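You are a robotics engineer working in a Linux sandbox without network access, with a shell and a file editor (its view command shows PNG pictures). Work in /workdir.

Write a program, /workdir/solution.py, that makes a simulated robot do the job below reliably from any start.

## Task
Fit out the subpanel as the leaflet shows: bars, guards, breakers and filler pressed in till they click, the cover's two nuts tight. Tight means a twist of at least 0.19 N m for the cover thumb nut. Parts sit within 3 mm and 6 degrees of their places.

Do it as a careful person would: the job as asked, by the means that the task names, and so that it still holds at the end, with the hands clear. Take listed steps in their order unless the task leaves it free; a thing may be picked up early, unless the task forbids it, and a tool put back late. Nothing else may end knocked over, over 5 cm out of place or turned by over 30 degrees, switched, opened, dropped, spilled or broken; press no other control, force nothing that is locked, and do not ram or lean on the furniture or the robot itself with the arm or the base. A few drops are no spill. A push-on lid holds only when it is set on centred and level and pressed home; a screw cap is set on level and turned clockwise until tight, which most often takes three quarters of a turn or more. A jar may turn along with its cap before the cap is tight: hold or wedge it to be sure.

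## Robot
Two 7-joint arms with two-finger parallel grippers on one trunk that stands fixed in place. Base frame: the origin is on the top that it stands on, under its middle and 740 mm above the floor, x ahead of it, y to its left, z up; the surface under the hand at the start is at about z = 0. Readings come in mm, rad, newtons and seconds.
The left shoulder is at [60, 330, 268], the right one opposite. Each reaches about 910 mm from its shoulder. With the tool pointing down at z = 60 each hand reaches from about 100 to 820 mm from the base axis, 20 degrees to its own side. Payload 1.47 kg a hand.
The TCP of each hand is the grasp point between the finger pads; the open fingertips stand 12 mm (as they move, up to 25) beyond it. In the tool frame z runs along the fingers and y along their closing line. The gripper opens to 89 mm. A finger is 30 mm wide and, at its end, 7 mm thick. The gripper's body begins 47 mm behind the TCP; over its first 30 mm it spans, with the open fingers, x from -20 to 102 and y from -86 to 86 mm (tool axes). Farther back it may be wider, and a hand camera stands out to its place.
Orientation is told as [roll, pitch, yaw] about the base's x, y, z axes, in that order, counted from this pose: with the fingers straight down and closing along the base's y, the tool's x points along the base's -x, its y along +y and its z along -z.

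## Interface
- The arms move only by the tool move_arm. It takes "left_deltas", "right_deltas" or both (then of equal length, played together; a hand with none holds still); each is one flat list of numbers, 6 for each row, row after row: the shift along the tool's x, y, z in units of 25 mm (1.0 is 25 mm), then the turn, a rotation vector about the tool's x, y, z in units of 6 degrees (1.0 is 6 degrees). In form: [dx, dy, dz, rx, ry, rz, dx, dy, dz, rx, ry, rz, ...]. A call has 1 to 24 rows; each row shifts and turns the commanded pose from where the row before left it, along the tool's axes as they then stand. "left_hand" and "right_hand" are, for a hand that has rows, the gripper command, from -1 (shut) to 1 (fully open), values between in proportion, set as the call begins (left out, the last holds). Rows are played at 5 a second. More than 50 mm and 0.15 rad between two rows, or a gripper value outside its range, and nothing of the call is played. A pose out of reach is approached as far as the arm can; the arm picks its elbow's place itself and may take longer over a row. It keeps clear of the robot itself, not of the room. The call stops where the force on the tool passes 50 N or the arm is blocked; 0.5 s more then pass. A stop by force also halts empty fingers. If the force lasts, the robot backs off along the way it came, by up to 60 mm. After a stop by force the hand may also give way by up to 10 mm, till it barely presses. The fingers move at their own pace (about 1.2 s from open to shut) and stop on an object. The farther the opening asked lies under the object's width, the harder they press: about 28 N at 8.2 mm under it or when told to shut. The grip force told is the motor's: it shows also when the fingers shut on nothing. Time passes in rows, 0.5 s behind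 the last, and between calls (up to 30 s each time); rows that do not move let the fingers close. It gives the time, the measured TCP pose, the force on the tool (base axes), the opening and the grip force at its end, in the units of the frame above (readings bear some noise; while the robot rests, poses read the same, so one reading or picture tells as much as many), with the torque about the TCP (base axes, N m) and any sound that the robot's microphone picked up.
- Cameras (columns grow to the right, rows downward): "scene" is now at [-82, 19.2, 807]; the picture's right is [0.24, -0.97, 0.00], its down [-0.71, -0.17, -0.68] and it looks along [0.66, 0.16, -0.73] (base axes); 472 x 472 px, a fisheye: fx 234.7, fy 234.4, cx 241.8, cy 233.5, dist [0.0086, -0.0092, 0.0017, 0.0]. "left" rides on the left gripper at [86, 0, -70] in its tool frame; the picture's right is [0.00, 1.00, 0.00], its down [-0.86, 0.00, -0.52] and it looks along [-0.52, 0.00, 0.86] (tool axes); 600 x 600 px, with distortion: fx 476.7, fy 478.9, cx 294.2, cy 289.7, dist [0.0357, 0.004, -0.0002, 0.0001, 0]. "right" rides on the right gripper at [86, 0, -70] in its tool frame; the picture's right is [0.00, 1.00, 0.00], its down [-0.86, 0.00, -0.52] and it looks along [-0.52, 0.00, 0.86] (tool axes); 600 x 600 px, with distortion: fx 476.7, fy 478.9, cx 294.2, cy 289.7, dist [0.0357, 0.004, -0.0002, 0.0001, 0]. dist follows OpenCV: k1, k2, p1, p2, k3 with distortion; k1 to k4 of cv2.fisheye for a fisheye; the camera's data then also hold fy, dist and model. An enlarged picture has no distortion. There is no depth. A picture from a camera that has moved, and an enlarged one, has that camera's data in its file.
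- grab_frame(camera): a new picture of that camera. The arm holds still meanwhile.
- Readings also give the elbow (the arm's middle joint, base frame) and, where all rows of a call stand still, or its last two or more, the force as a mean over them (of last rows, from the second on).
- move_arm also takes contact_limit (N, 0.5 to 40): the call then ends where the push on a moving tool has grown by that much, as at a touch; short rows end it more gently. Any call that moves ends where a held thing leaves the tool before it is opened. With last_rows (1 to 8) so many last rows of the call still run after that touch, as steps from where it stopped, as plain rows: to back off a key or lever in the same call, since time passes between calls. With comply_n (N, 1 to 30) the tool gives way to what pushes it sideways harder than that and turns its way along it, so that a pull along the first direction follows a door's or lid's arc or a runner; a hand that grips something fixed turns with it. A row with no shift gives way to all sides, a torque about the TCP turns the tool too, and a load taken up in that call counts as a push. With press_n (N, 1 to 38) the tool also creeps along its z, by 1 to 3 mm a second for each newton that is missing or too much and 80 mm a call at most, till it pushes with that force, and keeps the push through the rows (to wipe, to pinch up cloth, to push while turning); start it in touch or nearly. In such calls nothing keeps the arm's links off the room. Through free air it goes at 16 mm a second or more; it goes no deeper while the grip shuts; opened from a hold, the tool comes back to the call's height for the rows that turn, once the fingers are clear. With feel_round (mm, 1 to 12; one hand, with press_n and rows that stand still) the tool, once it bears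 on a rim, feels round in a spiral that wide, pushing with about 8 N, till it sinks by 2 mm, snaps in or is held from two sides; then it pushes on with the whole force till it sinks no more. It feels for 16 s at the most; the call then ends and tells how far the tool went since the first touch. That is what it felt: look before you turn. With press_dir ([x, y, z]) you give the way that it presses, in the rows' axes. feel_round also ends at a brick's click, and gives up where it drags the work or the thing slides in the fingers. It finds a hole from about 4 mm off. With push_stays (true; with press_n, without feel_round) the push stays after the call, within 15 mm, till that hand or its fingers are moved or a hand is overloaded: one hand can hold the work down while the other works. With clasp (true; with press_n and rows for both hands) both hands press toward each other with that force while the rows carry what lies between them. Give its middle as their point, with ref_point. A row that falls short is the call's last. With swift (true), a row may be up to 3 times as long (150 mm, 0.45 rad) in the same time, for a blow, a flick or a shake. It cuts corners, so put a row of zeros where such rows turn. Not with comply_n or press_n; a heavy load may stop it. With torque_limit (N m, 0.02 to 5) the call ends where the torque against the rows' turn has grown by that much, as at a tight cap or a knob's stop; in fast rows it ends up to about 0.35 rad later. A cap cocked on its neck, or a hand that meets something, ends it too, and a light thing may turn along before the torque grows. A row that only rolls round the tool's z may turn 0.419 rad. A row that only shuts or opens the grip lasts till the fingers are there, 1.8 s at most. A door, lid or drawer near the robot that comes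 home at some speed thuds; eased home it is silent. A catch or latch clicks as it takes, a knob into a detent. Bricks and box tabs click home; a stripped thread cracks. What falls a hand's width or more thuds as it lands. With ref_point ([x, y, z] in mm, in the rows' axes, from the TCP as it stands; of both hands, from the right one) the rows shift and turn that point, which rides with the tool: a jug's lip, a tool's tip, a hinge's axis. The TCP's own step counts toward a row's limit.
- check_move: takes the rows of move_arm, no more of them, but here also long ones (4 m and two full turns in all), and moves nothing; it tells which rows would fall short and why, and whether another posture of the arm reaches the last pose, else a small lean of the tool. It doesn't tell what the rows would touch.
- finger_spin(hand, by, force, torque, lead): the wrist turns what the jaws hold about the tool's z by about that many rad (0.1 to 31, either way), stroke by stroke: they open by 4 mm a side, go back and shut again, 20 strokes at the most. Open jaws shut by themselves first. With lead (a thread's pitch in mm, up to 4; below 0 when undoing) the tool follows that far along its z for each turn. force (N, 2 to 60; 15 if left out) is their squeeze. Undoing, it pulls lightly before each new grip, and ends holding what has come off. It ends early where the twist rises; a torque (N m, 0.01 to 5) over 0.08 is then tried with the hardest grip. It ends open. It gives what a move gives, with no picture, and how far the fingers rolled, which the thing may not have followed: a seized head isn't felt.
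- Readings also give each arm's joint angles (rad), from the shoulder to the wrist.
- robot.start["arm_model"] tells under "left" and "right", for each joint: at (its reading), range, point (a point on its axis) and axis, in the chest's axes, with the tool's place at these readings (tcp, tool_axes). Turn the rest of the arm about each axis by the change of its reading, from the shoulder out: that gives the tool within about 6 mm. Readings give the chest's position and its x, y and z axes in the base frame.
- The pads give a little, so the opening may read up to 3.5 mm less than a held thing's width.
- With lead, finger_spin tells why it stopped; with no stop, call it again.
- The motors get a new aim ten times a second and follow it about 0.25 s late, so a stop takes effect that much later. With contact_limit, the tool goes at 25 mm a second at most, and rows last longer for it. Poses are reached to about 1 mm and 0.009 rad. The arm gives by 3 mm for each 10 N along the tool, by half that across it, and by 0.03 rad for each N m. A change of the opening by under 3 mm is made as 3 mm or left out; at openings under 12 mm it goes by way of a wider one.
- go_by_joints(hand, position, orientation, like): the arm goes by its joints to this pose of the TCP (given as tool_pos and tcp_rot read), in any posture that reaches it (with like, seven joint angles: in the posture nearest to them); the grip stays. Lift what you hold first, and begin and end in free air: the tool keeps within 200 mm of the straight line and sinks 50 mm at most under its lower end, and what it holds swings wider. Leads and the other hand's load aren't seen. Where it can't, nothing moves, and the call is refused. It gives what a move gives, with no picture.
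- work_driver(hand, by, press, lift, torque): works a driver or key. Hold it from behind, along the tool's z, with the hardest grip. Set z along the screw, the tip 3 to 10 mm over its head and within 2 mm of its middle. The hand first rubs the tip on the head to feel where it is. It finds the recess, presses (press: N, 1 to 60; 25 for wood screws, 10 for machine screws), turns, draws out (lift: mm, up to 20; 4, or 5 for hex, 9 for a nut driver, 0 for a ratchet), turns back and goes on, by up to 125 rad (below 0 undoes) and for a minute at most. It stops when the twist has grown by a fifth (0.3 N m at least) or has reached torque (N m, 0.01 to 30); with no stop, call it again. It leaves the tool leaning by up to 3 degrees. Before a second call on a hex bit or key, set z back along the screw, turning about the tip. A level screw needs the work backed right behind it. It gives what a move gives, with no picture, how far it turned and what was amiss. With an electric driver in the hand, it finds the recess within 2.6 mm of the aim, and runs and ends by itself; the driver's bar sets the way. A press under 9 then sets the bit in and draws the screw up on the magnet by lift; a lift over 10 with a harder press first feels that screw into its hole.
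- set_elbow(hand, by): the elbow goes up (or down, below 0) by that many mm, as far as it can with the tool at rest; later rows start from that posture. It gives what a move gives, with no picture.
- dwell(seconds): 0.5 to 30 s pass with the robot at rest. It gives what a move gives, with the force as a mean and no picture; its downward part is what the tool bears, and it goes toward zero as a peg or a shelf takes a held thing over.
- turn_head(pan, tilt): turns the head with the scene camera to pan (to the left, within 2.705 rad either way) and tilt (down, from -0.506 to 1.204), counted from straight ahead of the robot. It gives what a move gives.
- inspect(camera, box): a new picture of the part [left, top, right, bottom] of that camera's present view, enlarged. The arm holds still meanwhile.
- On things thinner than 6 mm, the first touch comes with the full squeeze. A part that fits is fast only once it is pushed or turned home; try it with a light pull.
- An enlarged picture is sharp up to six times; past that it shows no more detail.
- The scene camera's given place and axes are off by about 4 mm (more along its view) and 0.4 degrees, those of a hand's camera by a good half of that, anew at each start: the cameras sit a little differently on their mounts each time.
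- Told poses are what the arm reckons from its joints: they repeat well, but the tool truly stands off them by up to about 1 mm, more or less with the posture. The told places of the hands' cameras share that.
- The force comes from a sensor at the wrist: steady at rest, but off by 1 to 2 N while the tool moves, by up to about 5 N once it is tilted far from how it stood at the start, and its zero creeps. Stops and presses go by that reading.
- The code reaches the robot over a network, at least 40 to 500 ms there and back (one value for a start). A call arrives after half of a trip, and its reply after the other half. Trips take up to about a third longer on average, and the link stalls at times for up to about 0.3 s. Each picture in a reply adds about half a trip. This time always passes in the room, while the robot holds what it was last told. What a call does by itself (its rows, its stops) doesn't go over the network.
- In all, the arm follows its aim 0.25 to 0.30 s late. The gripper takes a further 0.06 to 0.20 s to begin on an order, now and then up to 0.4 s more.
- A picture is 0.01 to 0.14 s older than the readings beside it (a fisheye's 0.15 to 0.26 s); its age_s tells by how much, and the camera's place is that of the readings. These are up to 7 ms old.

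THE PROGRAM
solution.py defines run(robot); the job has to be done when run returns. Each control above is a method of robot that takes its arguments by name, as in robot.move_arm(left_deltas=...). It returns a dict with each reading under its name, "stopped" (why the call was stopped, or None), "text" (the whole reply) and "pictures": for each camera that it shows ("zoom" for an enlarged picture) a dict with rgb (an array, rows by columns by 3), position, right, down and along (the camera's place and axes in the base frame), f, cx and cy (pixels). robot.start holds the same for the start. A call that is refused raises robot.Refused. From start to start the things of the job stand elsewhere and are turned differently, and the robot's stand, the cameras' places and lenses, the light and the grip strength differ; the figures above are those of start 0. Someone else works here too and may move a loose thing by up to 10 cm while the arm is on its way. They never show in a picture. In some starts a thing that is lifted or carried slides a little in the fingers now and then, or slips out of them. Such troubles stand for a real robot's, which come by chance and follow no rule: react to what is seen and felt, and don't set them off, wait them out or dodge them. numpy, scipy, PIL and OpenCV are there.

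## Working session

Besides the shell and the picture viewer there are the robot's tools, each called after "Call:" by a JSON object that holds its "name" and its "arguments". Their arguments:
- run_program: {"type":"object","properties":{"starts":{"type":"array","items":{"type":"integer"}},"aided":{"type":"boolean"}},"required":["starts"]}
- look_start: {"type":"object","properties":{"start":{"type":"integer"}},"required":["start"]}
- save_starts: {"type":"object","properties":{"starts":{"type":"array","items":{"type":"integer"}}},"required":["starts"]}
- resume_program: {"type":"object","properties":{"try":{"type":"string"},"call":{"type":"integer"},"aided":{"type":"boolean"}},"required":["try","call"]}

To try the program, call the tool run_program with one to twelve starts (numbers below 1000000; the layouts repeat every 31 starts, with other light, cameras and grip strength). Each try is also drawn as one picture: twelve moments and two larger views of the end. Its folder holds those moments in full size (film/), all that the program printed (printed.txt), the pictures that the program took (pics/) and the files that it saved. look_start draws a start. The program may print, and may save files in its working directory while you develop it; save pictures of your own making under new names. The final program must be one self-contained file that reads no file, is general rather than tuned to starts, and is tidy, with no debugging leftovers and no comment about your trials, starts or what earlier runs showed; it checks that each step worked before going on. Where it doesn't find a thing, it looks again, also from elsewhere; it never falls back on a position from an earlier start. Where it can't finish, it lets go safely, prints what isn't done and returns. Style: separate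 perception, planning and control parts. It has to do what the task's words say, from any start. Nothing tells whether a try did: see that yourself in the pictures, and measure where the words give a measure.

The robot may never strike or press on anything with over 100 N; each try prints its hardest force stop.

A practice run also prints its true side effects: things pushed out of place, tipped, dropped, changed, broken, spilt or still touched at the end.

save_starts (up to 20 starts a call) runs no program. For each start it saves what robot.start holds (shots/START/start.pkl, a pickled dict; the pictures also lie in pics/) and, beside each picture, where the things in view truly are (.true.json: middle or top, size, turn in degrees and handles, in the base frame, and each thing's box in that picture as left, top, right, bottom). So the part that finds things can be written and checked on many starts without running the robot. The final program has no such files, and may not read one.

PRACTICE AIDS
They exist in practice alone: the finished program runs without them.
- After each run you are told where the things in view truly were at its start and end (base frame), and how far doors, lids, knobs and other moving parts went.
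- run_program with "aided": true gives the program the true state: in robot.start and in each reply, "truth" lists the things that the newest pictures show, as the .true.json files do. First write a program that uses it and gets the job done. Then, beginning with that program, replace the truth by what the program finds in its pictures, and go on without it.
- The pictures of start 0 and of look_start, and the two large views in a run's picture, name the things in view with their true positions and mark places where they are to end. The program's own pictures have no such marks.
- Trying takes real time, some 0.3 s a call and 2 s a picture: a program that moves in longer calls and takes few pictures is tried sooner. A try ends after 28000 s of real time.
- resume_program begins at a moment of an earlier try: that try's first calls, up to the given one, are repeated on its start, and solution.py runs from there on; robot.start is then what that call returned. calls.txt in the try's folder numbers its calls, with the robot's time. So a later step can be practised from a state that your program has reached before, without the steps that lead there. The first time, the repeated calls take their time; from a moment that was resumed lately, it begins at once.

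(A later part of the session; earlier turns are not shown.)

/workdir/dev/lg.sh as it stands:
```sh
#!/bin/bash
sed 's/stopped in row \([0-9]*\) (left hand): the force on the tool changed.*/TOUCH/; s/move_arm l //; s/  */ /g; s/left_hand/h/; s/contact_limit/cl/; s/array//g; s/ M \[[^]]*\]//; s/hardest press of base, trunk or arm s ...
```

```bash
cd /workdir; cat src/f_planner.py src/e_kinematics.py
```

```text
# =============================================================================
# Planning, part 2: room for the gripper, grips, places to turn a part over, routes
# =============================================================================

Move = namedtuple("Move", "side grip opening goal final")  # goal: the thing's pose when it is let go
Route = namedtuple("Route", "lift waypoints")  # straight up to lift, then by the joints through (pose, joints)

TRUNK = 68  # how near to the axis of an arm's trunk the robot lets a gripper come

# Postures to try, counted from the upright one: with the wrist rolled, with the wrist flipped outward, with the elbow out
POSTURES = np.array([[0] * 7] + [[s * swing, lean, s * roll, fold, s * twist, bend, s * spin] for swing, lean, roll, fold, twist, bend, spin in (
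    (0, 0, 0, 0, 0.9, 0, 0), (0.9, -0.5, -0.7, 0.9, 2.6, -1.65, -2.6), (-0.63, -0.9, 0.9, 0.9, 0.6, 0, -0.54)) for s in (1, -1)])


@functools.cache
def gripper_points(*widths):
    """Points on the fingers, and on the rest of the gripper, at these openings."""
    return (surface([solid for width in widths for solid in fingers(width)], 5),
            surface([solid for width in widths for solid in hand(width)], 12))


@functools.cache
def gripper_hull(width):
    """Fewer points, for the room that the robot keeps round its gripper."""
    return surface(fingers(width) + hand(max(width, 55)), 22)


@functools.cache
def skin(kind, spacing=10):
    return surface(kind.shape.solids, spacing)


def swept(load):
    """Points in the tool's frame that a held thing may take up if it turns a little between the pads."""
    return np.vstack([apply(about_pads(turn(Y, angle)) @ load.pose, skin(load.kind)) for angle in (-0.22, 0, 0.22)])


class Relief:
    """The height of whatever stands on each cell of the table."""

    def __init__(self, world, but=None):
        self.height = np.zeros(world.clear.shape, np.float32)
        layers = []
        for thing in world.things:
            for solid in thing.kind.shape.solids if thing is not but else ():
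                corners = apply(thing.pose, solid)
                top = corners[:, 2].max()
                if thing.kind in (LEAFLET, MAST):  # these slant
                    cloud = (corners[:, None] + np.linspace(0, 1, 60)[:, None, None, None] * (corners - corners[:, None])).reshape(-1, 3)
                    layers += [(z, cloud[cloud[:, 2] > z - 15]) for z in np.arange(top, 0, -15)]
                else:
                    layers.append((top, corners))
        for top, corners in sorted(layers, key=first):
            stamp(self.height, corners, float(top))
        for area, patch in blobs(world.strange):
            self.height[patch] = np.maximum(self.height[patch], 280 if area > 25000 else 100 if area > 6000 else 75 if area > 900 else 20)
        self.widened = {}

    def over(self, points, margin):
        """How high each point is over everything within margin mm of it sideways."""
        if margin not in self.widened:
            self.widened[margin] = widen(self.height, margin / CELL)
        return points[..., 2] - self.widened[margin][cells(points)]

    def admits(self, tools, widths, sideways=2, below=2):
        """For each tool pose: whether the gripper, at these openings, keeps so far beside or over everything."""
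        free = np.ones(len(tools), bool)
        for stride in (16, 1):
            for points, more in zip(gripper_points(*widths), (0, 4)):
                for some in np.array_split(np.nonzero(free)[0], 1 + free.sum() // (400 * stride)):
                    free[some] = self.over(apply_each(tools[some], points[::stride]), sideways + more).min(1) > below + more
        return free


@functools.cache
def all_grips(kind):
    """Every way to pinch such a thing: arrays of tool poses, widths, firmness and a number for each direction."""
    tools, widths, firmness = [], [], []
    weight = np.average([solid.mean(0) for solid in kind.shape.solids], 0, [ConvexHull(solid).volume for solid in kind.shape.solids])
    for (axis, solid), angle in itertools.product(kind.pinches, np.arange(48) * 7.5 * DEG):
        low, high, across = solid.min(0), solid.max(0), np.eye(3)[axis]
        middle, width = (low + high) / 2, high[axis] - low[axis]
        if width > WIDEST - 10:
            continue
        face = np.stack(np.meshgrid(*[[0] if k == axis else np.arange(-half + 1.5, half - 1, 1.5)
                                      for k, half in enumerate((high - low) / 2)]), -1).reshape(-1, 3)
        ahead = apply(turn(across, angle), np.roll(across, 1))
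        aside = np.cross(across, ahead)
        u, v, centre = face @ aside, face @ ahead, (weight - middle) @ np.transpose([aside, ahead])
        offsets, depths = np.arange(-45, 46, 2.5), v.min() + np.arange(3, 36, 1.5)
        beside, within = (np.abs(u - offsets[:, None]) < PAD - 1) * 1.0, (v < depths[:, None]).T * 1.0
        count = np.maximum(beside @ within, 1e-3)
        lever = np.hypot(beside * u @ within / count - centre[0], beside * v @ within / count - centre[1])
        firm = np.log(np.minimum(count * 2.25, 300) / 300) - lever / 80
        proud = skin(kind, 2) - middle  # what stands out over the faces has to stay clear of the fingers
        proud = proud[np.abs(proud @ across) > width / 2 + 1]
        clash = (np.abs(proud @ aside - offsets[:, None]) < PAD + 2.5) * 1.0 @ ((proud @ ahead)[:, None] < depths + 2.5)
        i, j = np.nonzero((count > min(18, 0.5 * len(face))) & (clash == 0))
        for s in SIDES:
            some = np.tile(pose(rotation=np.transpose([s * aside, s * across, ahead])), (len(i), 1, 1)).astype(np.float32)
            some[:, :3, 3] = middle + offsets[i, None] * aside + (depths[j, None] - fingertip(width)) * ahead
            tools.append(some)
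            widths.append(np.full(len(i), width))
            firmness.append(firm[i, j])
    if kind is NUT:  # it can be pinched from any side
        rolls = np.float32(kind.twins[:18:3])
        tools, widths, firmness = [roll @ some for roll in rolls for some in tools], widths * len(rolls), firmness * len(rolls)
    family = [np.full(len(some), number) for number, some in enumerate(tools)]
    return [np.concatenate(values) for values in (tools, widths, firmness, family)]


def lowest_point(T, grips, widths):
    """How high over the table the gripper's lowest corner is, for grips on a thing in this pose."""
    heights = np.zeros(len(grips))
    for width in np.unique(widths):
        corners = np.vstack(fingers(width) + [solid + (0, 0, 3) for solid in hand(min(width + 14, WIDEST))])
        up = T[2] @ grips[widths == width]
        heights[widths == width] = (up[:, :3] @ corners[ConvexHull(corners).vertices].T).min(1) + up[:, 3]
    return heights


def grip_number(kind, number):
    tools, widths, _, _ = all_grips(kind)
    return Grip(pose(tools[number, :3, 3], Rotation.from_matrix(tools[number, :3, :3]).as_matrix()), float(widths[number]))


@functools.cache
def fits_round(kind, up, number, opening):
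    """Whether the open gripper slides down past a thing that lies with this side up."""
    outside = apply(grip_number(kind, number).tool, np.vstack(gripper_points(opening)))
    outside = outside[norm(np.cross(outside - kind.middle, up)) < kind.radius + 5]
    return not kind.shape.hides(1e5 * np.array(up), outside, 2).any()


def halfway(a, b):
    """A posture about halfway between two, if possible one in which the wrist isn't straight."""
    return max((a + share * (b - a) for share in (0.5, 0.38, 0.62, 0.25, 0.75)), key=lambda joints: min(abs(joints[5]), 0.2))


def wander(a, b, free, allowed):
    """A path between two postures by way of random ones, grown from both ends; or None."""
    rng, trees = np.random.default_rng(0), ([[a]], [[b]])
    for k in range(800):
        mine, theirs = trees[k % 2], trees[1 - k % 2]
        path = mine[rng.integers(len(mine))]
        via = path[-1] + rng.normal(0, 0.3, 7)
        if allowed(via) and free(path[-1], via):
            mine.append(path + [via])
            other = min(theirs, key=lambda branch: norm(branch[-1] - via))
            if free(via, other[-1]):
                rest, path = (mine[-1] + other[::-1])[::-1 if k % 2 else 1], [a]
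                while len(rest) > 1:  # leave out what isn't needed
                    rest = rest[next((n for n in range(len(rest) - 1, 1, -1) if free(rest[0], rest[n])), 1):]
                    path.append(rest[0])
                return path
    return None


class Planner:
    def __init__(self, start, world):
        self.world, self.arms = world, {side: Kinematics(start, side) for side in ("left", "right")}
        self.refused = []  # (side, tool pose) that the robot would not or could not take

    # ---- reach

    def link_room(self, side, joints, relief):
        """How far the forearm and the wrist could sink."""
        forearm, wrist = self.arms[side].spine(joints)
        return np.minimum(relief.over(forearm, 56).min(1) - 62, relief.over(wrist, 46).min(1) - 52)

    def self_room(self, side, joints, width):
        """How far the forearm, the wrist and the gripper keep from the mast and from the trunks of both arms."""
        arm, other = self.arms[side], next(arm for name, arm in self.arms.items() if name != side)
        tools, pivots, axes = arm.forward(joints)
        shoulder = (pivots[:, 1] - 50 * axes[:, 1])[:, None]  # the housing that stands out beside the upper arm
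        room = []
        for points, radius in ((np.hstack(arm.spine(joints)), 50), (apply_each(tools, gripper_hull(width)), 0)):
            mast = np.hypot(points[..., 0] + (points[..., 2] - 85) / 9, points[..., 1]) - 40
            trunk = norm(points[..., :2] - other.base) - np.interp(points[..., 2] + radius, (150, 200), (TRUNK, 105))
            own = np.hypot(norm(points[..., :2] - arm.base), np.maximum(0, points[..., 2] - 268)) - (54 if radius else TRUNK)
            room.append(np.min([mast, trunk, own, norm(points - shoulder) - (56 if radius else 72)], (0, 2)) - radius)
        return np.minimum(*room)

    def off_trunks(self, tools, width):
        """How much nearer to the arms' trunks the robot would let the gripper come."""
        room = np.full(len(tools), np.inf)
        for arm in self.arms.values():
            near = norm(tools[:, :2, 3] - arm.base) < 250
            room[near] = norm(apply_each(tools[near], gripper_hull(width))[..., :2] - arm.base).min(1) - TRUNK
        return room

    def reach(self, side, tools, relief, width, rise=70):
        """Joint angles for tool poses, and how awkward each is: infinite if the arm can't go there and rise from there."""
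        arm, tools = self.arms[side], np.reshape(tools, (-1, 4, 4))
        best, least = np.zeros((len(tools), 7)), np.full(len(tools), np.inf)
        radius = norm(tools[:, :2, 3] - 150 * tools[:, :2, 2] - arm.base)
        for change in POSTURES:
            flipped = abs(change[4]) > 2
            todo = np.nonzero((least > 1.0) & (radius < 290) if flipped else np.isinf(least) & (radius < 760))[0]
            if not len(todo):
                continue
            joints, low_ok = arm.solve(tools[todo], wrap(arm.upright_posture(tools[todo]) + change), 30, not change[2])
            above, high_ok = arm.solve(raised(tools[todo], rise), joints, 8, False)
            spare = np.minimum(*(np.minimum(q - arm.low, arm.high - q).min(1) for q in (joints, above)))
            bent = np.minimum(np.abs(joints[:, 5]), np.abs(above[:, 5]))
            room = np.minimum(self.self_room(side, joints, width), self.self_room(side, above, width))
            good = low_ok & high_ok & (np.abs(above - joints).max(1) < 0.8) & (spare > 0.005)
            good &= (room > 0) & (self.link_room(side, joints, relief) > 0) & (np.abs(joints[:, 2]) < 1.4) & (joints[:, 1] > -1.15)
            cost = 3 * np.maximum(0, [0.4 - bent, 0.3 - spare, 0.9 - joints[:, 3], 0.5 - room / 60]).sum(0) + 0.4 * flipped
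            better = good & (cost < least[todo])
            best[todo[better]], least[todo[better]] = joints[better], cost[better]
        for other, T in self.refused:
            alike = (norm(tools[:, :3, 3] - T[:3, 3]) < (40 if norm(T[:2, 3] - arm.base) > 200 else 4)) & (np.abs(tools[:, :3, :3] - T[:3, :3]).max((1, 2)) < 0.1)
            least[alike & (other == side)] = np.inf
        return best, least

    def viewpoints(self, side, point, distance, joints, tilts=(0.0, 0.35, 0.6)):
        """Tool poses from which the hand's camera looks at a point, the handiest first."""
        relief, tools, costs = Relief(self.world), [], []
        for tilt, yaw in itertools.product(tilts, np.arange(12) * 30 * DEG):
            tool = hanging((0, 0, 0), yaw, 0.5434 - tilt)
            camera = tool @ CAMERA
            tools.append(pose(point - distance * camera[:3, 2] - camera[:3, 3]) @ tool)
            costs.append(2 * (tilt - tilts[0]) ** 2)
        tools = np.array(tools)
        postures, awkward = self.reach(side, tools, relief, WIDEST, 20)
        costs = costs + awkward + 0.1 * norm(postures - joints)
        eyes = (tools @ CAMERA)[:, None, :3, 3]
        in_sight = relief.over(point + np.linspace(0.3, 1, 30)[:, None] * (eyes - point), 30).min(1) > 0
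        costs = np.where(relief.admits(tools, (WIDEST,), 12, 17), costs + 3 * ~in_sight, np.inf)
        return [tools[k] for k in np.argsort(costs) if np.isfinite(costs[k])]

    def nearest_sides(self, point):
        return sorted(self.arms, key=lambda side: norm(point[:2] - self.arms[side].base) - 250 * (side == "left"))

    # ---- routes

    def shaft(self, side, tool, joints, width):
        """The poses straight over this one that the arm can rise through, with their joint angles."""
        tools = np.array([raised(tool, by) for by in range(0, 400, 10)])
        postures, ok = self.arms[side].solve(tools, joints, 14, False)
        room = self.self_room(side, postures, width)
        ok &= (room > min(0, room[0]) - 1) & (np.abs(np.diff(postures, axis=0, prepend=postures[:1])).max(1) < 0.25)
        return list(zip(tools, postures))[:1 + np.cumprod(ok[1:]).sum()]

    def stages(self, side, a, b):
        """Cuts a move by the joints into pieces that keep the tool near a straight line; gives their ends."""
        path = self.arms[side].forward(np.linspace(a, b, 9))[0][:, :3, 3]
        straight = norm(path - np.linspace(path[0], path[-1], 9)).max() < 120 and path[:, 2].min() > path[(0, -1), 2].min() - 25
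        if straight and np.abs(b - a)[:6].max() < 1.5:
            return [b]
        return self.stages(side, a, halfway(a, b)) + self.stages(side, halfway(a, b), b)

    def route(self, side, tool, joints, goal, width, load=None, may_rise=True):
        """A way from a pose to somewhere straight over the goal; load: a held thing, with its pose in the tool's frame."""
        relief, arm, width = Relief(self.world), self.arms[side], 5 * round(width / 5)
        cloud = np.vstack(gripper_points(min(width + 4, WIDEST)) + ((swept(load),) if load else ()))
< truncated lines 260-281 >
... q)]
            return Route(start, list(zip(list(arm.forward(stages)[0][:-1]) + [end], stages)))

        for height in (80, 125, 180, 250, 320):
            (start, a), (end, b) = lifted(up, height), lifted(down, height)
            detours = [] if height < 125 else [
                np.array([(1 - share) * a[0] + share * b[0], shoulder, 0, elbow, 0, 1.0, (1 - roll) * a[6] + roll * b[6]])
                for shoulder, elbow in ((0.0, 2.0), (-0.3, 2.0), (0.1, 1.5)) for share, roll in ((0.5, 0.5), (0, 0), (1, 1), (0, 1), (1, 0))]
            for path in [[a, b]] + [[a, via, b] for via in detours]:
                if all(free(p, q) for p, q in zip(path, path[1:])):
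                    return along(path, start, end)
        (start, a), (end, b) = lifted(up, 180), lifted(down, 180)
        path = wander(a, b, free, lambda via: abs(via[5]) > 0.35 and (via > arm.low).all() and (via < arm.high).all() and headroom(via)[0] > 10)
        return path and along(path, start, end)

    # ---- moves

    def final_moves(self, kind, T, step, relief):
        """Grips that take a part from where it lies straight to its seat, the best first."""
        seat, found = self.world.box.pose @ step.seat, []
        twins = kind.twins[:len(kind.twins) // 2] if kind is NUT else kind.twins
        grips = [(twin, grip, number) for number, grip in enumerate(step.grips) for twin in twins]
        picks = np.array([T @ twin @ grip.tool for twin, grip, _ in grips])
        sets = np.array([seat @ grip.tool for grip in step.grips])
        width = step.grips[0].width
        crowded = relief.over(apply_each(sets, gripper_points(width)[1]), 4).min(1) < 2
        for extra, side in itertools.product((14, 8), self.arms):
            opening = max(width + extra, 18)
            usable = np.nonzero(relief.admits(picks, (width, opening), 4 if extra > 8 else 2))[0]
            if len(usable):
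                before, pick_cost = self.reach(side, picks[usable], relief, opening)
                after, set_cost = self.reach(side, sets, relief, width + 6)
                for k, posture, cost in zip(usable, before, pick_cost):
                    twin, grip, number = grips[k]
                    cost += set_cost[number] + 0.08 * norm(after[number] - posture) + norm(grip.tool[:2, 3]) / 40
                    if np.isfinite(cost) and not crowded[number]:
                        move = Move(side, Grip(twin @ grip.tool, width), opening, seat @ inverse(twin), True)
                        found.append((cost + (extra < 14) + 0.5 * (side == "right"), move))
        return [move for _, move in sorted(found, key=first)]

    def pickable(self, kind, T, rest, relief, each=1):
        """(cost, side, grip, opening) for grips that can take a thing where it lies and set it down in this rest.

        So many grips are tried from each direction.
        """
        tools, widths, firmness, family = all_grips(kind)
        at_pick, at_rest = T[2] @ tools, rest[2] @ tools
        keep = np.nonzero((at_pick[:, 2] < 0.01) & (at_rest[:, 2] < 0.01) & (np.abs(at_pick[:, 1]) < 0.6) & (np.abs(at_rest[:, 1]) < 0.1))[0]
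        spare = np.minimum(*(lowest_point(P, tools[keep], widths[keep]) for P in (T, rest)))
        keep, spare = keep[spare > 2.5], spare[spare > 2.5]
        costs = -firmness[keep] - 0.05 * np.minimum(spare, 8) + 0.25 * (2 + at_pick[keep, 2] + at_rest[keep, 2]) ** 2
        order = np.argsort(costs)
        order = order[np.unique(np.column_stack([family[keep[order]], np.floor(tools[keep[order], :3, 3] / 5)]), axis=0, return_index=True)[1]]
        keep, costs, options = keep[order], costs[order], []
        ups, served = [tuple(P[2, :3].round(2)) for P in (T, rest)], Counter()
        for width, extra in itertools.product(np.unique(widths[keep]).tolist(), (14, 8)):
            opening, found = min(width + extra, WIDEST), []
            some = np.nonzero((widths[keep] == width) & ~np.isin(family[keep], [n for n in served if served[n] == each]))[0]
            some = some[relief.admits(T @ tools[keep[some]], (width, opening), 4 if extra > 8 else 2)]
            aside = self.off_trunks(T @ tools[keep[some]], opening)
            some, cost = some[aside > 0], (costs[some] + np.maximum(0, 1 - aside / 15) + 0.4 * (extra < 14))[aside > 0]
            tries = Counter()
            for k in np.argsort(cost):
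                number = keep[some[k]]
                tries[family[number]] += 1
                if served[family[number]] < each and tries[family[number]] < 25 and all(fits_round(kind, up, number, opening) for up in ups):
                    served[family[number]] += 1
                    found.append((cost[k], grip_number(kind, number)))
            for side in self.arms if found else ():
                _, awkward = self.reach(side, [T @ grip.tool for _, grip in found], relief, opening)
                options += [(cost + 0.5 * more + 0.6 * (side == "right"), side, grip, opening)
                            for (cost, grip), more in zip(found, awkward) if np.isfinite(more)]
        return sorted(options, key=first)

    def places(self, side, kind, rest, grip, opening, near, relief):
        """Poses in this rest, on bare mat, in which the held thing can be set down; the best first."""
        world, base = self.world, self.arms[side].base
        held = rest @ grip.tool
        footprint = norm(apply(rest, kind.shape.corners)[:, :2]).max()
        bare = (world.clear | (relief.height == 0) & ~world.strange & (norm(CELLS - near[:2]) < kind.radius)) & (relief.height == 0)
        free = cv2.distanceTransform((widen(widen(bare, 2), -2) & world.table).astype(np.uint8), cv2.DIST_L2, 5)[::8, ::8] * CELL - footprint
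        spots = np.dstack([CELLS[::8, ::8], np.zeros(free.shape)])
        distance = norm(spots[..., :2] - base)
        usable = (free > 15) & (distance > 220) & (distance < 720) & (spots[..., 0] > 120) & world.station(spots)
        usable &= widen(world.table, -(footprint + 35) / CELL)[::8, ::8] > 0
        spots, free, distance = spots[usable], free[usable], distance[usable]
        costs = (norm(spots - near) + norm(spots - world.box.pose[:3, 3])) / 700
        costs += np.maximum(0, [(45 - free) / 30, (distance - 600) / 150, (300 - distance) / 100, (280 - spots[:, 0]) / 120]).sum(0)
        yaws = np.arange(24) * 15 * DEG
        costs = costs[:, None] + np.zeros(len(yaws))
        if held[2, 2] > -0.75:  # a tool that lies nearly level has to point away from the shoulder
            turned = np.abs(wrap(heading(held[:3, 2]) + yaws - np.arctan2(*(spots[:, :2] - base).T[::-1])[:, None]))
            costs += np.where((turned < 110 * DEG) & (distance[:, None] > 330), np.maximum(0, 520 - distance[:, None]) / 150, np.inf)
        order = np.argsort(costs, None)[:np.isfinite(costs).sum()]
        for batch in np.array_split(order, 1 + len(order) // 500) if len(order) else ():
            i, j = np.unravel_index(batch, costs.shape)
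            goals = np.array([flat(*spots[a, :2], yaws[b]) for a, b in zip(i, j)]) @ rest
            roomy = np.nonzero(relief.admits(goals @ grip.tool, (grip.width, opening), 8))[0]
            if len(roomy):
                _, awkward = self.reach(side, goals[roomy] @ grip.tool, relief, opening)
                for k in np.argsort(costs[i, j][roomy] + awkward)[:np.isfinite(awkward).sum()]:
                    yield goals[roomy[k]]

    def moves(self, thing, step):
        """First moves of the ways to bring a part to its seat, the shortest ways first."""
        kind, relief = thing.kind, Relief(self.world, thing)
        rests = {tuple((rest @ twin)[2, :3].round()): (number, rest @ twin)
                 for number, rest in enumerate(kind.rests) for twin in kind.twins[::-(-len(kind.twins) // 4)]}.values()
        failures = Counter()  # how often a rest has led nowhere with so many moves left

        @functools.cache
        def options(key, each):
            T = np.reshape(key, (4, 4))
            found = [(cost + 0.3 * (number > 0) + 0.3 * (number == kind.rest_of(T)), number, rest, *way)
                     for number, rest in rests for cost, *way in self.pickable(kind, T, rest, relief, each)[:6]]
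            return sorted(found, key=first)

        def search(T, left, each=1):
            if not left:
                yield from self.final_moves(kind, T, step, relief)
                return
            patience = 24 if left == 1 else 3
            for _, number, rest, side, grip, opening in options(tuple(T.flat), each):
                tried, places = [], self.places(side, kind, rest, grip, opening, apply(T, kind.middle), relief)
                for goal in places if failures[number, left] < patience else ():
                    if failures[number, left] >= patience or len(tried) >= patience / 2:
                        break
                    if all(norm(goal[:3, 3] - other[:3, 3]) > 80 or np.abs(goal - other)[:3, :3].max() > 0.4 for other in tried):
                        tried.append(goal)
                        if next(search(goal, left - 1), None):
                            yield Move(side, grip, opening, goal, False)
                        else:
                            failures[number, left] += 1

        for each, detours in ((1, 0), (1, 1), (1, 2), (1, 3), (8, 1), (8, 2), (8, 3)):
            failures.clear()
            yield from search(thing.pose, detours, each)

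    def moves_away(self, thing, point):
        """Moves that take a part, as it lies, out of the way of a point."""
        kind, relief = thing.kind, Relief(self.world, thing)
        rest = kind.grounded(thing.pose)
        for _, side, grip, opening in self.pickable(kind, thing.pose, rest, relief)[:4]:
            goal = next((T for T in self.places(side, kind, rest, grip, opening, thing.middle, relief) if norm(T[:3, 3] - point) > 190), None)
            if goal is not None:
                yield Move(side, grip, opening, goal, False)

    def choices(self, things, step):
        """(part, move) for first moves with one of these parts; then for moves that clear the room round the first."""
        for thing in things:
            yield from ((thing, move) for move in itertools.islice(self.moves(thing, step), 12))
        point = things[0].middle
        for other in sorted(self.world.things, key=lambda other: norm(other.middle - point)):
            if other.loose and other is not things[0] and norm(other.middle - point) < other.kind.radius + 70:
                yield from ((other, move) for move in self.moves_away(other, point))

# =============================================================================
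# Planning, part 1: the arms' kinematics
# =============================================================================

FINGERS_DOWN = np.diag([-1.0, 1.0, -1.0])  # the tool's axes at zero roll, pitch and yaw


def tool_pose(position, angles):
    return pose(position, Rotation.from_euler("xyz", angles).as_matrix() @ FINGERS_DOWN)


def tool_angles(T):
    R = T[:3, :3] @ FINGERS_DOWN
    yaw = math.atan2(R[1, 0], R[0, 0])
    rest = flat(0, 0, -yaw)[:3, :3] @ R
    return [math.atan2(-rest[1, 2], rest[1, 1]), math.atan2(-rest[2, 0], rest[0, 0]), yaw]


class Kinematics:
    def __init__(self, start, side):
        model, chest = start["arm_model"][side], np.array(start["chest position"])
        self.zero = np.array(model["at"])
        self.low, self.high = np.array(model["range"]).T + [[0.06], [-0.06]]
        self.points, self.axes = np.array(model["point"]) + chest, unit(np.array(model["axis"]))
        self.tool = pose(np.array(model["tcp"]) + chest, Rotation.from_matrix(np.transpose(model["tool_axes"])).as_matrix())
        self.base, self.sense = self.points[0, :2], np.sign(self.axes[0, 2])
        self.cross = np.array([np.cross(np.eye(3), axis) for axis in self.axes])

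    def forward(self, joints):
        """Tool poses, and each joint's point and axis, for rows of joint angles."""
        angles = np.atleast_2d(joints) - self.zero
        rotation, offset = np.tile(np.eye(3), (len(angles), 1, 1)), np.zeros((len(angles), 3))
        points, axes = [], []
        for angle, point, axis, cross in zip(angles.T[..., None, None], self.points, self.axes, self.cross):
            points.append(rotation @ point + offset)
            axes.append(rotation @ axis)
            rotation = rotation @ (np.eye(3) + np.sin(angle) * cross + (1 - np.cos(angle)) * (cross @ cross))
            offset = points[-1] - rotation @ point
        tools = np.tile(np.eye(4), (len(angles), 1, 1))
        tools[:, :3, :3], tools[:, :3, 3] = rotation @ self.tool[:3, :3], rotation @ self.tool[:3, 3] + offset
        return tools, np.stack(points, 1), np.stack(axes, 1)

    def spine(self, joints):
        """Points along the middle of the forearm, and of the wrist."""
        tools, points, axes = self.forward(joints)
        back = axes[:, 4] * np.sign(((points[:, 3] - points[:, 4]) * axes[:, 4]).sum(1))[:, None]
        bulge = np.array([(0, 45), (60, 50), (120, 30)]) @ np.stack([back, axes[:, 5]], 1)  # the forearm bends round the wrist
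        return (points[:, 4, None] + np.hstack([np.arange(0, 301, 50)[:, None] * back[:, None], bulge]),
                tools[:, None, :3, 3] - np.arange(165, 260, 45)[:, None] * tools[:, None, :3, 2])

    def upright_posture(self, goals):
        """A first guess with the elbow up and the arm in one plane."""
        wrist = goals[:, :2, 3] - 250 * goals[:, :2, 2] - self.base
        swing = np.arctan2(wrist[:, 1], wrist[:, 0])
        yaw = np.arctan2(goals[:, 1, 0] + goals[:, 0, 1], goals[:, 0, 0] - goals[:, 1, 1])
        joints = np.tile([0, 0.2, 0, 1.9, 0, 1.05, 0], (len(goals), 1))
        joints[:, 0], joints[:, 6] = self.sense * swing, -self.sense * wrap(yaw - swing)
        return joints

    def solve(self, goals, seeds=None, rounds=40, elbow_up=True):
        """Joint angles for tool poses, and whether they reach them."""
        goals = np.reshape(goals, (-1, 4, 4))
        joints = self.upright_posture(goals) if seeds is None else np.broadcast_to(seeds, (len(goals), 7))
        for left in range(rounds, -1, -1):
            tools, points, axes = self.forward(joints)
            twist = Rotation.from_matrix(goals[:, :3, :3] @ tools[:, :3, :3].transpose(0, 2, 1)).as_rotvec()
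            error = np.hstack([(goals[:, :3, 3] - tools[:, :3, 3]) / 300, twist])
            if not left:
                return joints, norm(error) < 0.002
            slopes = np.concatenate([np.cross(axes, tools[:, None, :3, 3] - points) / 300, axes], 2)
            solver = slopes @ np.linalg.inv(slopes.transpose(0, 2, 1) @ slopes + 1e-3 * np.eye(6))
            drift = joints * [0, 0, -0.4, 0, 0, 0, 0] * (elbow_up and left > 8)
            step = drift + np.einsum("nij,nj->ni", solver, error - np.einsum("nij,ni->nj", slopes, drift))
            step *= np.minimum(1, 0.35 / np.maximum(np.abs(step).max(1, keepdims=True), 1e-9))
            joints = np.clip(joints + step, self.low, self.high)
```

```bash
cd /workdir; dev/lg.sh 034_start51 | sed -n 22,215p | cut -c1-250
```

```text
[57 124s 521] FOUND Counter({'blue breaker': 2, 'guard': 2, 'red breaker': 2, 'nut': 2, 'cover': 1, 'ground fault breaker': 1, 'filler': 1, 'ground bar': 1, 'neutral bar': 1, 'main breaker': 1})
[57 124s 521] STEP ground bar
[59 124s 560] MOVE ground bar left from [188.55 335.79 6.5 ] r1 rest 1 lean -23>-23 w 72/86 to [448.68 64.22 6.5 ]
[62 147s 579] {'cl': 8} p [179.7 336.4 41.4] F [-0.4 0.5 0.4] w 88.8 
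[65 150s 588] {'cl': 8} p [180.4 336.3 26.4] F [-0.5 0.6 0.3] w 88.8 
[66 151s 593] {'h': 0.35} p [180.6 336.4 26.6] F [-0.8 0.8 1. ] w 72.0 
[71 161s 628] {'cl': 8} p [449.1 64.7 38.2] F [-0.3 0.3 0. ] w 72.0 
[72 161s 631] in hand ground bar [ 0.01 -0.1 -0.52 0.11 0.72 0.05] sup 0.81 seen 99 [0.14 0.13 0.22]
[73 163s 635] {'cl': 8} p [449.6 64. 31.3] F [-0.5 0.6 0. ] w 72.0 
[74 164s 640] {'cl': 3} p [450. 63.7 27.1] F [-0.6 0.5 1.1] w 72.0 TOUCH
[74 164s 640] TOUCH True [ 1.44 -0.51 4.4 ] False
[75 166s 645] {'h': 0.93} p [450. 63.7 27. ] F [-0.4 0.4 0.3] w 86.0 
[76 167s 648] STEP ground bar
[78 167s 685] MOVE ground bar left from [456. 60. 6.5] r1 rest 2 lean -7>83 w 16/30 to [482.02 33.98 36. ]
[80 179s 696] {'h': -0.33} p [449.4 64.6 162.6] F [-0.4 0.4 0.1] w 29.9 
[83 187s 717] {'cl': 8} p [467. 80.3 51.1] F [-0.4 0.4 0.3] w 29.9 
[84 187s 720] pregrasp ground bar [ 1.3 -0.82 1.08 -0.03 0.02 -0.14] sup 0.85 seen 58
[84 187s 720] pregrasp ground bar [-0.65 0.65 0.24 -0.01 -0. -0.03] sup 0.80 seen 58
[86 190s 729] {'cl': 8} p [468.5 79.4 32.2] F [-0.6 0.4 0.3] w 29.9 
[87 192s 733] {'h': -0.91} p [468.4 79.5 32.1] F [-0.7 0.3 0.5] w 16.1 
[92 203s 778] {'cl': 8} p [470.7 11.2 71.1] F [-0.3 0.3 0.1] w 16.1 
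[93 203s 780] in hand ground bar [ 0.46 -0.17 0.45 -0.03 -0.04 0.05] sup 0.83 seen 41 [0.13 0.13 0.29]
[94 205s 784] {'cl': 8} p [470.5 10.5 64.6] F [-0.6 0. -0.1] w 16.1 
[95 207s 790] {'cl': 3} p [470.4 10.4 59.8] F [-0.5 0.4 0.8] w 16.1 TOUCH
[95 207s 790] TOUCH True [-0.34 -0.73 3.93] False
[96 208s 795] {'h': -0.33} p [470.4 10.5 59.7] F [-0.7 0.4 0.3] w 29.9 
[97 209s 798] STEP ground bar
[99 209s 807] MOVE ground bar left from [488. 28. 36.] r2 rest 0 lean -30>60 w 13/27 to [568. -20. 0.]
[103 221s 832] {'cl': 8} p [503.2 13.6 111.4] F [-0.4 0.4 0.6] w 29.9 
[104 221s 835] pregrasp ground bar [ 1.71 -0.52 1.21 -0.05 -0.03 -0.41] sup 0.78 seen 71
[104 221s 835] pregrasp ground bar [-0.49 0.53 0.24 -0.01 -0. -0.16] sup 0.81 seen 47
[106 226s 847] {'cl': 8} p [504.1 13.3 53.6] F [-0.7 0.4 0.6] w 29.9 
[107 227s 851] {'h': -0.98} p [504.1 13.2 53.7] F [-0.8 0.4 0.5] w 13.1 
[113 242s 907] {'cl': 8} p [551.6 -19.6 53.7] F [-0.2 0.1 0.1] w 12.9 
[114 243s 911] {'cl': 8} p [550.6 -19.7 43.3] F [-0.2 0.1 0. ] w 12.9 
[115 243s 913] in hand ground bar [-0.41 -0.15 -0.46 -0.27 0.89 0.35] sup 0.79 seen 64 [0.15 0.12 0.28]
[116 244s 917] {'cl': 8} p [552.1 -20.3 36. ] F [-0.4 -0.1 0.1] w 12.9 
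[117 246s 924] {'cl': 3} p [552.5 -20.6 31. ] F [ 0. -0.2 0.9] w 12.9 TOUCH
[117 246s 924] TOUCH True [ 0.49 -0.39 4.48] False
[118 248s 927] {'h': -0.39} p [551.4 -19.8 31. ] F [-0.1 0.2 0.2] w 26.9 
[119 249s 932] STEP ground bar
[137 289s 1050] calib [-0.11 -0.71 2.98 -1.48 0.98 -3.32 -1.53 1.25 1.35] sup 0.65 4 [0.02 0.02 0. 0.3 0.18 0.05]
[137 289s 1050] MOVE ground bar right from [568. -20. 8.45] r0 final lean 0>0 w 13/27 to [265.12 225.36 37. ]
[138 297s 1068] move_arm r {'right_hand': -0.39} p [252.1 214.8 250.7] F [ 0.1 -0.4 -0.3] w 26.9 
[142 308s 1093] move_arm r {'cl': 8} p [568. -20.2 51.9] F [ 0.1 -0.4 -0.2] w 26.9 
[143 308s 1095] pregrasp ground bar [0.27 0.68 1.11 0. 0.03 0.35] sup 0.78 seen 71
[143 308s 1095] pregrasp ground bar [ 0.49 0.02 -0.32 0. -0.01 0. ] sup 0.80 seen 45
[145 311s 1102] move_arm r {'cl': 8} p [568.1 -19.2 31.5] F [ 0. -0.6 -0.1] w 26.9 
[146 312s 1106] move_arm r {'right_hand': -0.98} p [568. -19.1 31.6] F [-0.1 -0.5 0.1] w 13.1 
[151 322s 1144] move_arm r {'cl': 8} p [265.1 225.2 85.3] F [-0.1 -0.4 -0.5] w 12.9 
[152 322s 1148] in hand ground bar [ 0.62 0.16 0.36 0.16 -0.18 -0.1 ] sup 0.77 seen 59 [0.09 0.07 0.28]
[152 322s 1148] box fit [-0.64 -0.33 0.46 0.34 0.46 3.08] sup 0.70 seen 420
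[156 328s 1169] move_arm r {'cl': 4} p [264.4 224.3 68.9] F [-0.1 -1. 0.7] w 12.9 stopped in row 7 (right hand): the force on the tool changed by as much as was asked; the 
[156 328s 1169] TOUCH True [ 0.11 -0.05 2.64] False
[157 329s 1176] move_arm r {} p [264.3 224.1 68.5] F [ 0.1 -0.3 7.8] w 12.9 
[159 331s 1184] move_arm r {'right_hand': -0.57} p [264.3 224.2 67.9] F [ 0.1 -0.4 -0.3] w 18.9 
[161 333s 1194] move_arm r {'right_hand': -1.0} p [264.3 223.7 90.1] F [ 0.1 -0.5 -0.3] w 0.0 
[163 336s 1205] move_arm r {'cl': 4} p [264.2 225. 77.8] F [-0.2 -1.4 2.6] w 0.0 
[163 336s 1205] TOUCH False [-0.3 -0.02 1.67] False
[164 338s 1210] move_arm r {} p [264.2 225. 77.6] F [ 0. -1.6 9.3] w 0.0 
[165 339s 1216] move_arm r {} p [264.2 224.5 76.7] F [-0.7 -1.2 17. ] w 0.0 {'heard': 'snap'} 
[167 341s 1226] STEP neutral bar
[173 353s 1278] MOVE neutral bar left from [338.25 540.16 6.5 ] r1 rest 2 lean -7>83 w 16/30 to [584. 20.45 50. ]
[174 356s 1288] {'h': -0.33} p [ 60.2 829.7 380.1] F [0. 0.4 0.4] w 29.9 
[177 362s 1310] {'cl': 8} p [340. 536.9 49.5] F [-0.3 0.6 0.5] w 29.9 
[178 362s 1314] pregrasp neutral bar [ 0.64 -0.29 1.17 0.01 0. -0.04] sup 0.79 seen 80
[178 362s 1314] pregrasp neutral bar [ 0.88 0.23 0.22 -0.03 -0.01 0.02] sup 0.77 seen 80
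[180 366s 1327] {'cl': 8} p [340.8 537. 30.2] F [0. 0.4 0.6] w 29.9 
[181 367s 1335] {'h': -0.91} p [340.8 536.9 30.4] F [0. 0.5 0.9] w 16.1 
[188 386s 1447] {'cl': 8} p [559.5 12.6 64.1] F [0. 0.2 0. ] w 16.1 
[189 386s 1451] in hand neutral bar [-0.56 -0.14 -0.78 -0.03 -0.09 0.06] sup 0.82 seen 64 [0.1 0.08 0.27]
[190 388s 1459] {'cl': 8} p [560.1 12.2 59.4] F [0. 0.1 0.1] w 16.1 
[191 390s 1470] {'cl': 3} p [561.1 12.3 54.2] F [-0.2 0.5 1.3] w 16.1 TOUCH
[191 390s 1470] TOUCH True [-0.29 -0.01 3.68] False
[192 391s 1476] {'h': -0.33} p [561.1 12.3 54.1] F [-0.1 0.5 0.7] w 29.9 
[193 392s 1482] STEP neutral bar
[200 406s 1538] MOVE neutral bar right from [584. 12. 50.] r2 final lean 90>0 w 13/27 to [397.27 320.14 37. ]
[201 409s 1548] move_arm r {'right_hand': -0.39} p [ 60. -830.7 380.1] F [-0.1 -0.5 -0.2] w 26.9 
[207 422s 1589] move_arm r {'cl': 8} p [584.5 -11.2 124.9] F [-0.5 -0.2 -0.5] w 26.9 
[208 422s 1593] pregrasp neutral bar [ 0.65 0.98 0.67 -0.03 -0.02 -0.11] sup 0.62 seen 58
[208 422s 1593] pregrasp neutral bar [ 0. 0.79 0.28 -0. -0.01 0.16] sup 0.68 seen 38
[210 427s 1606] move_arm r {'cl': 8} p [584.8 -9.6 71.2] F [-0.6 -0.2 -0.3] w 26.9 
[211 428s 1612] move_arm r {'right_hand': -0.98} p [584.5 -9.6 70.7] F [-0.7 -0.2 -0.3] w 12.9 
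[218 443s 1673] move_arm r {'cl': 8} p [397.3 300.1 92.5] F [ 0. -0.5 -0.7] w 12.9 
[219 443s 1676] in hand neutral bar [-0.61 0.08 -1.33 0.07 0.38 -0.07] sup 0.75 seen 77 [0.11 0.07 0.54]
[219 443s 1676] box fit [-0.81 0.47 0.39 -1.52 -1.63 2.9 ] sup 0.75 seen 466
[223 449s 1698] move_arm r {'cl': 4} p [396.5 299.1 67.8] F [-0.7 -1.2 0.1] w 12.9 stopped in row 9 (right hand): the force on the tool changed by as much as was asked; the 
[223 449s 1698] TOUCH True [-0.03 -0.86 3.27] False
[226 453s 1711] move_arm r {'right_hand': -0.57} p [396. 298.6 66.9] F [ 0. -0.3 -0.5] w 18.9 
[228 455s 1719] move_arm r {'right_hand': -1.0} p [396. 298.8 88.9] F [-0.1 -0.5 -0.4] w 0.0 
[229 456s 1723] move_arm r {} p [395.5 309.5 88.9] F [ 0. -0.6 -0.5] w 0.0 {'right hand out of reach, approached as far as the arm can': 'row 1 (row 1: the arm is stretched; short by 11.0 mm and 0.0 rad)'} 
[229 456s 1723] MISS [ -0.89 -11.18 -0.4 ] F [ 0. -0.6 -0.5] clock: 456.3 | left_tool_pos: [61.3, 829.8, 379.7] | left_tcp_rot: [0.0, -0.005, -1.571] | left_ft_force: [-0.2, 0.5, 0.4] | left_torque: [-0.07, -0.04, -0.01] | left_width: 29.9 | left_gri
[229 456s 1723] PRINT neutral bar: a move fell short by 11 mm
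[229 456s 1723] STEP neutral bar
[229 456s 1723] PRINT neutral bar: there is no way to take the part
[234 472s 1780] {'h': 1.0} p [ 60.1 829.7 379.7] F [-0.2 0.5 0.5] w 88.3 
[237 476s 1796] reviewed [397.27 320.14 45.45] [('red breaker', 0, ([343.8 , 448.24, 36.5 ])), ('main breaker', 1, ([474.19, 483.88, 25. ])), ('nut', 0, ([470.14, 278.9 , 7. ])), ('guard', 0, ([493.9 , 371.73, 9.5 ])), ('neutral bar', 0, ([397.27, 32
[237 476s 1796] STEP neutral bar
[237 476s 1797] PRINT neutral bar: there is no way to take the part
[239 480s 1815] reviewed [397.27 320.14 45.45] [('red breaker', 0, ([343.72, 448.27, 36.5 ])), ('main breaker', 1, ([474.19, 483.88, 25. ])), ('nut', 0, ([470.07, 278.91, 7. ])), ('guard', 0, ([493.9 , 371.65, 9.5 ])), ('neutral bar', 0, ([397.27, 32
[239 480s 1815] STEP neutral bar
[239 480s 1816] PRINT neutral bar: there is no way to take the part
[241 486s 1838] reviewed [397.27 320.14 45.45] [('red breaker', 0, ([343.71, 448.16, 36.5 ])), ('main breaker', 1, ([474.19, 483.88, 25. ])), ('nut', 0, ([469.99, 278.91, 7. ])), ('guard', 0, ([493.84, 371.57, 9.5 ])), ('neutral bar', 0, ([397.27, 32
[248 511s 1934] identify -0.47 filler rest 0 [-42.86 396.99]
[249 511s 1946] identify -0.50 red breaker rest 0 [ 36.86 542.65]
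[256 531s 2018] identify -0.80 main breaker rest 1 [-23.63 97.31]
[267 558s 2102] STEP neutral bar
[267 558s 2102] PRINT neutral bar: there is no way to take the part
[269 564s 2122] reviewed [397.27 320.14 45.45] [('red breaker', 0, ([344.09, 448.08, 36.5 ])), ('main breaker', 1, ([475.32, 483.02, 25. ])), ('nut', 0, ([470.45, 278.35, 7. ])), ('guard', 0, ([494.47, 371.38, 9.5 ])), ('neutral bar', 0, ([397.27, 32
[269 564s 2122] STEP neutral bar
[269 564s 2122] PRINT neutral bar: there is no way to take the part
[271 568s 2137] reviewed [397.27 320.14 45.45] [('red breaker', 0, ([344.17, 447.59, 36.5 ])), ('main breaker', 1, ([475.32, 483.02, 25. ])), ('nut', 0, ([470.56, 277.99, 7. ])), ('guard', 0, ([494.48, 371. , 9.5 ])), ('neutral bar', 0, ([397.27, 320
[271 568s 2137] STEP neutral bar
[271 568s 2137] PRINT neutral bar: there is no way to take the part
[273 572s 2150] reviewed [397.27 320.14 45.45] [('red breaker', 0, ([344.18, 447.62, 36.5 ])), ('main breaker', 1, ([475.32, 483.02, 25. ])), ('nut', 0, ([470.62, 278.02, 7. ])), ('guard', 0, ([494.49, 371.02, 9.5 ])), ('neutral bar', 0, ([397.27, 32
[273 572s 2150] STEP neutral bar
[273 572s 2151] PRINT neutral bar: there is no way to take the part
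[275 576s 2164] reviewed [397.27 320.14 45.45] [('red breaker', 0, ([344.18, 447.63, 36.5 ])), ('main breaker', 1, ([475.32, 483.02, 25. ])), ('nut', 0, ([470.58, 278.01, 7. ])), ('guard', 0, ([494.54, 371.02, 9.5 ])), ('neutral bar', 0, ([397.27, 32
[275 576s 2164] STEP neutral bar
[275 576s 2165] PRINT neutral bar: there is no way to take the part
[277 580s 2179] reviewed [397.27 320.14 45.45] [('red breaker', 0, ([344.09, 447.61, 36.5 ])), ('main breaker', 1, ([475.32, 483.02, 25. ])), ('nut', 0, ([470.5 , 278.02, 7. ])), ('guard', 0, ([494.4, 371. , 9.5])), ('neutral bar', 0, ([397.27, 320.1
[277 580s 2179] STEP neutral bar
[277 580s 2179] PRINT neutral bar: there is no way to take the part
[277 580s 2179] PRINT FAILED neutral bar Setback('giving up on the neutral bar')
[277 580s 2179] Traceback (most recent call last):
 File "solution.py", line 2303, in work
 try: s.do(s.todo[0])
 ~~~~^^^^^^^^^^^
 File "solution.py", line 2143, in do
 raise Setback(f"giving up on the {step.name}")
<run_path>.Setback: giving up on the neutral bar

[277 580s 2179] STEP left guard
[279 580s 2186] MOVE guard left from [494.4 371. 9.5] r0 final lean 0>0 w 22/36 to [397.13 230.14 39. ]
[280 584s 2191] {'h': -0.19} p [397.3 282.5 235.8] F [-0.6 0.8 0.4] w 36.3 
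[283 592s 2211] {'cl': 8} p [494. 370.5 53.5] F [-0.1 0.9 0.7] w 36.3 
[284 592s 2213] pregrasp guard [-1.34 0.95 0.7 0.01 0.01 0.11] sup 0.78 seen 38
[286 596s 2221] {'cl': 8} p [492.9 372. 31.4] F [-0.3 0.8 0.5] w 36.3 
[287 597s 2227] {'h': -0.78} p [492.8 372. 31.2] F [-0.1 0.7 0.7] w 22.1 
[291 604s 2260] {'cl': 8} p [397.2 229.9 91.1] F [-0.4 0.9 0.5] w 22.1 
[292 604s 2262] in hand guard [ 0.08 -0.12 -0.11 0.02 -0.29 -0.01] sup 0.76 seen 26 [0.1 0.17 0.29]
[292 604s 2263] box fit [-0.12 -0.44 0.17 -1.42 -3.91 -0.39] sup 0.68 seen 490
[296 609s 2285] {'cl': 4} p [396.7 229.6 82. ] F [-0.5 0.7 0.4] w 22.1 TOUCH
[296 609s 2285] TOUCH True [-0.04 -0.03 15.48] False
[298 611s 2296] {'cl': 8} p [396.6 229.5 91.8] F [-0.1 0.8 0.4] w 22.1 
[299 611s 2298] in hand guard [ 0.04 -0. -0.1 0.03 -0.08 -0.05] sup 0.79 seen 26 [0.1 0.17 0.29]
[299 611s 2298] box fit [-0.32 -0.27 0.39 -1.09 -2.77 -0.36] sup 0.71 seen 496
[301 615s 2315] {'cl': 4} p [396. 230. 81.] F [-0.6 0.6 0.6] w 22.1 TOUCH
[301 615s 2315] TOUCH True [-0.51 0.2 14.36] False
[303 617s 2325] {'cl': 8} p [396. 229.9 91.9] F [-0.2 0.6 0.2] w 22.1 
[304 617s 2327] in hand guard [ 0.06 -0.01 -0.09 0.01 -0.02 0.01] sup 0.78 seen 26 [0.1 0.17 0.29]
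[304 617s 2327] box fit [-0.45 -0.45 0.2 -1.26 -3.04 -0.31] sup 0.70 seen 495
[306 620s 2342] {'cl': 4} p [397.2 229.8 82.2] F [-0.7 0.8 0.5] w 22.1 TOUCH
[306 620s 2342] TOUCH True [-0.31 0.19 15.84] False
[308 623s 2353] {'cl': 8} p [396.9 229.7 91.4] F [-0.3 0.6 0.3] w 22.1 
[309 623s 2354] in hand guard [ 0.06 -0. -0.09 0.04 0.05 -0.02] sup 0.80 seen 26 [0.11 0.17 0.29]
[309 623s 2355] box fit [-0.65 -0.33 0.09 -1.41 -2.72 -0.43] sup 0.71 seen 479
[313 629s 2382] {'cl': 4} p [395.2 229.9 70.2] F [-0.5 0.8 1.2] w 22.1 TOUCH
[313 629s 2382] TOUCH True [0.33 0.15 4.04] False
[314 630s 2389] {} p [395.4 230. 69.9] F [-1.5 0.7 11.7] w 22.1 
[316 632s 2396] {'h': -0.37} p [395. 230.4 70.1] F [-0.3 0.8 0.4] w 27.6 
[318 635s 2404] {'h': -1.0} p [395.9 230. 91.9] F [-0.3 0.8 0.2] w 0.0 
[320 638s 2413] {'cl': 4} p [396.5 230. 83.1] F [-0.6 0.7 1.1] w 0.0 TOUCH
[320 638s 2413] TOUCH True [0.14 0.13 3.24] False
[321 640s 2417] {} p [396.5 229.9 82.7] F [-1.4 1.4 11.9] w 0.0 
[322 641s 2422] {} p [396.2 230. 81.8] F [-3.2 0.5 20.4] w 0.0 {'heard': 'snap'} 
[324 643s 2430] STEP right guard
[326 643s 2432] MOVE guard left from [402.79 557.07 9.5 ] r0 final lean 0>0 w 22/36 to [397.05 185.14 39. ]
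[328 647s 2442] {'h': -0.19} p [396.2 231.1 117.1] F [-0.5 0.7 0.3] w 36.1 
[331 654s 2461] {'cl': 8} p [403. 557.2 53.9] F [-0.3 0.8 0.5] w 36.1 
[332 654s 2463] pregrasp guard [-1.17 -0.39 1.03 -0.01 0. -0.03] sup 0.83 seen 37
[334 657s 2471] {'cl': 8} p [401.4 556.7 31.9] F [-0.4 1.1 0.7] w 36.1 
[335 658s 2476] {'h': -0.78} p [401.4 556.7 31.9] F [-0.3 1.1 0.8] w 22.1 
[339 665s 2511] {'cl': 8} p [396.8 185.4 91.3] F [-0.4 0.5 0.5] w 22.1 
[340 665s 2513] in hand guard [ 0.29 -0.13 0.17 -0.02 -0.43 0.04] sup 0.78 seen 26 [0.1 0.16 0.29]
[340 665s 2514] box fit [-0.46 -0.25 0.25 -1.11 -3.65 -0.34] sup 0.72 seen 418
[342 668s 2529] {'cl': 4} p [396.2 184.8 81.8] F [-0.8 1.3 1. ] w 22.1 TOUCH
[342 668s 2529] TOUCH True [ 0.13 0.01 14.93] False
[344 670s 2542] {'cl': 8} p [397.2 185.2 91.6] F [-0.4 0.9 0.1] w 22.1 
[345 670s 2544] in hand guard [ 0.06 -0.02 -0.03 0.03 -0.39 0.01] sup 0.78 seen 26 [0.1 0.16 0.29]
[345 670s 2544] box fit [-0.45 -0.29 0.07 -1.05 -3.08 -0.51] sup 0.72 seen 412
[349 675s 2569] {'cl': 4} p [396.4 184.6 82.9] F [-0.6 0.8 0.8] w 22.1 TOUCH
[349 675s 2569] TOUCH True [ 0.46 -0.14 16.24] False
[351 678s 2582] {'cl': 8} p [397.3 185.3 91.4] F [-0.1 0.7 0.4] w 22.1 
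[352 678s 2584] in hand guard [ 0.07 -0.02 -0.02 0.14 -0.41 -0.05] sup 0.78 seen 26 [0.1 0.16 0.29]
[352 678s 2585] box fit [-0.32 -0.42 0.4 -1.5 -3.8 -0.51] sup 0.72 seen 406
[356 683s 2611] {'cl': 4} p [396.2 185.6 82.6] F [-0.8 1.1 0.7] w 22.1 TOUCH
[356 683s 2611] TOUCH True [-0.87 0.96 15.64] False
[358 685s 2624] {'cl': 8} p [397.3 185. 91.9] F [-0.3 0.7 0.3] w 22.1 
[359 685s 2626] in hand guard [-0.01 0.02 -0.08 0.01 0.21 -0.01] sup 0.80 seen 26 [0.1 0.16 0.29]
[359 685s 2626] box fit [-0.22 -0.36 0.14 -0.97 -3.48 -0.11] sup 0.72 seen 407
[363 691s 2659] {'cl': 4} p [395.1 184.9 71.1] F [-0.4 0.7 1.6] w 22.1 TOUCH
[363 691s 2659] TOUCH True [0.25 0.18 4.47] False
[364 692s 2667] {} p [395.4 184.7 70.1] F [-0.8 0.9 10.6] w 22.1 {'heard': 'snap'} 
```

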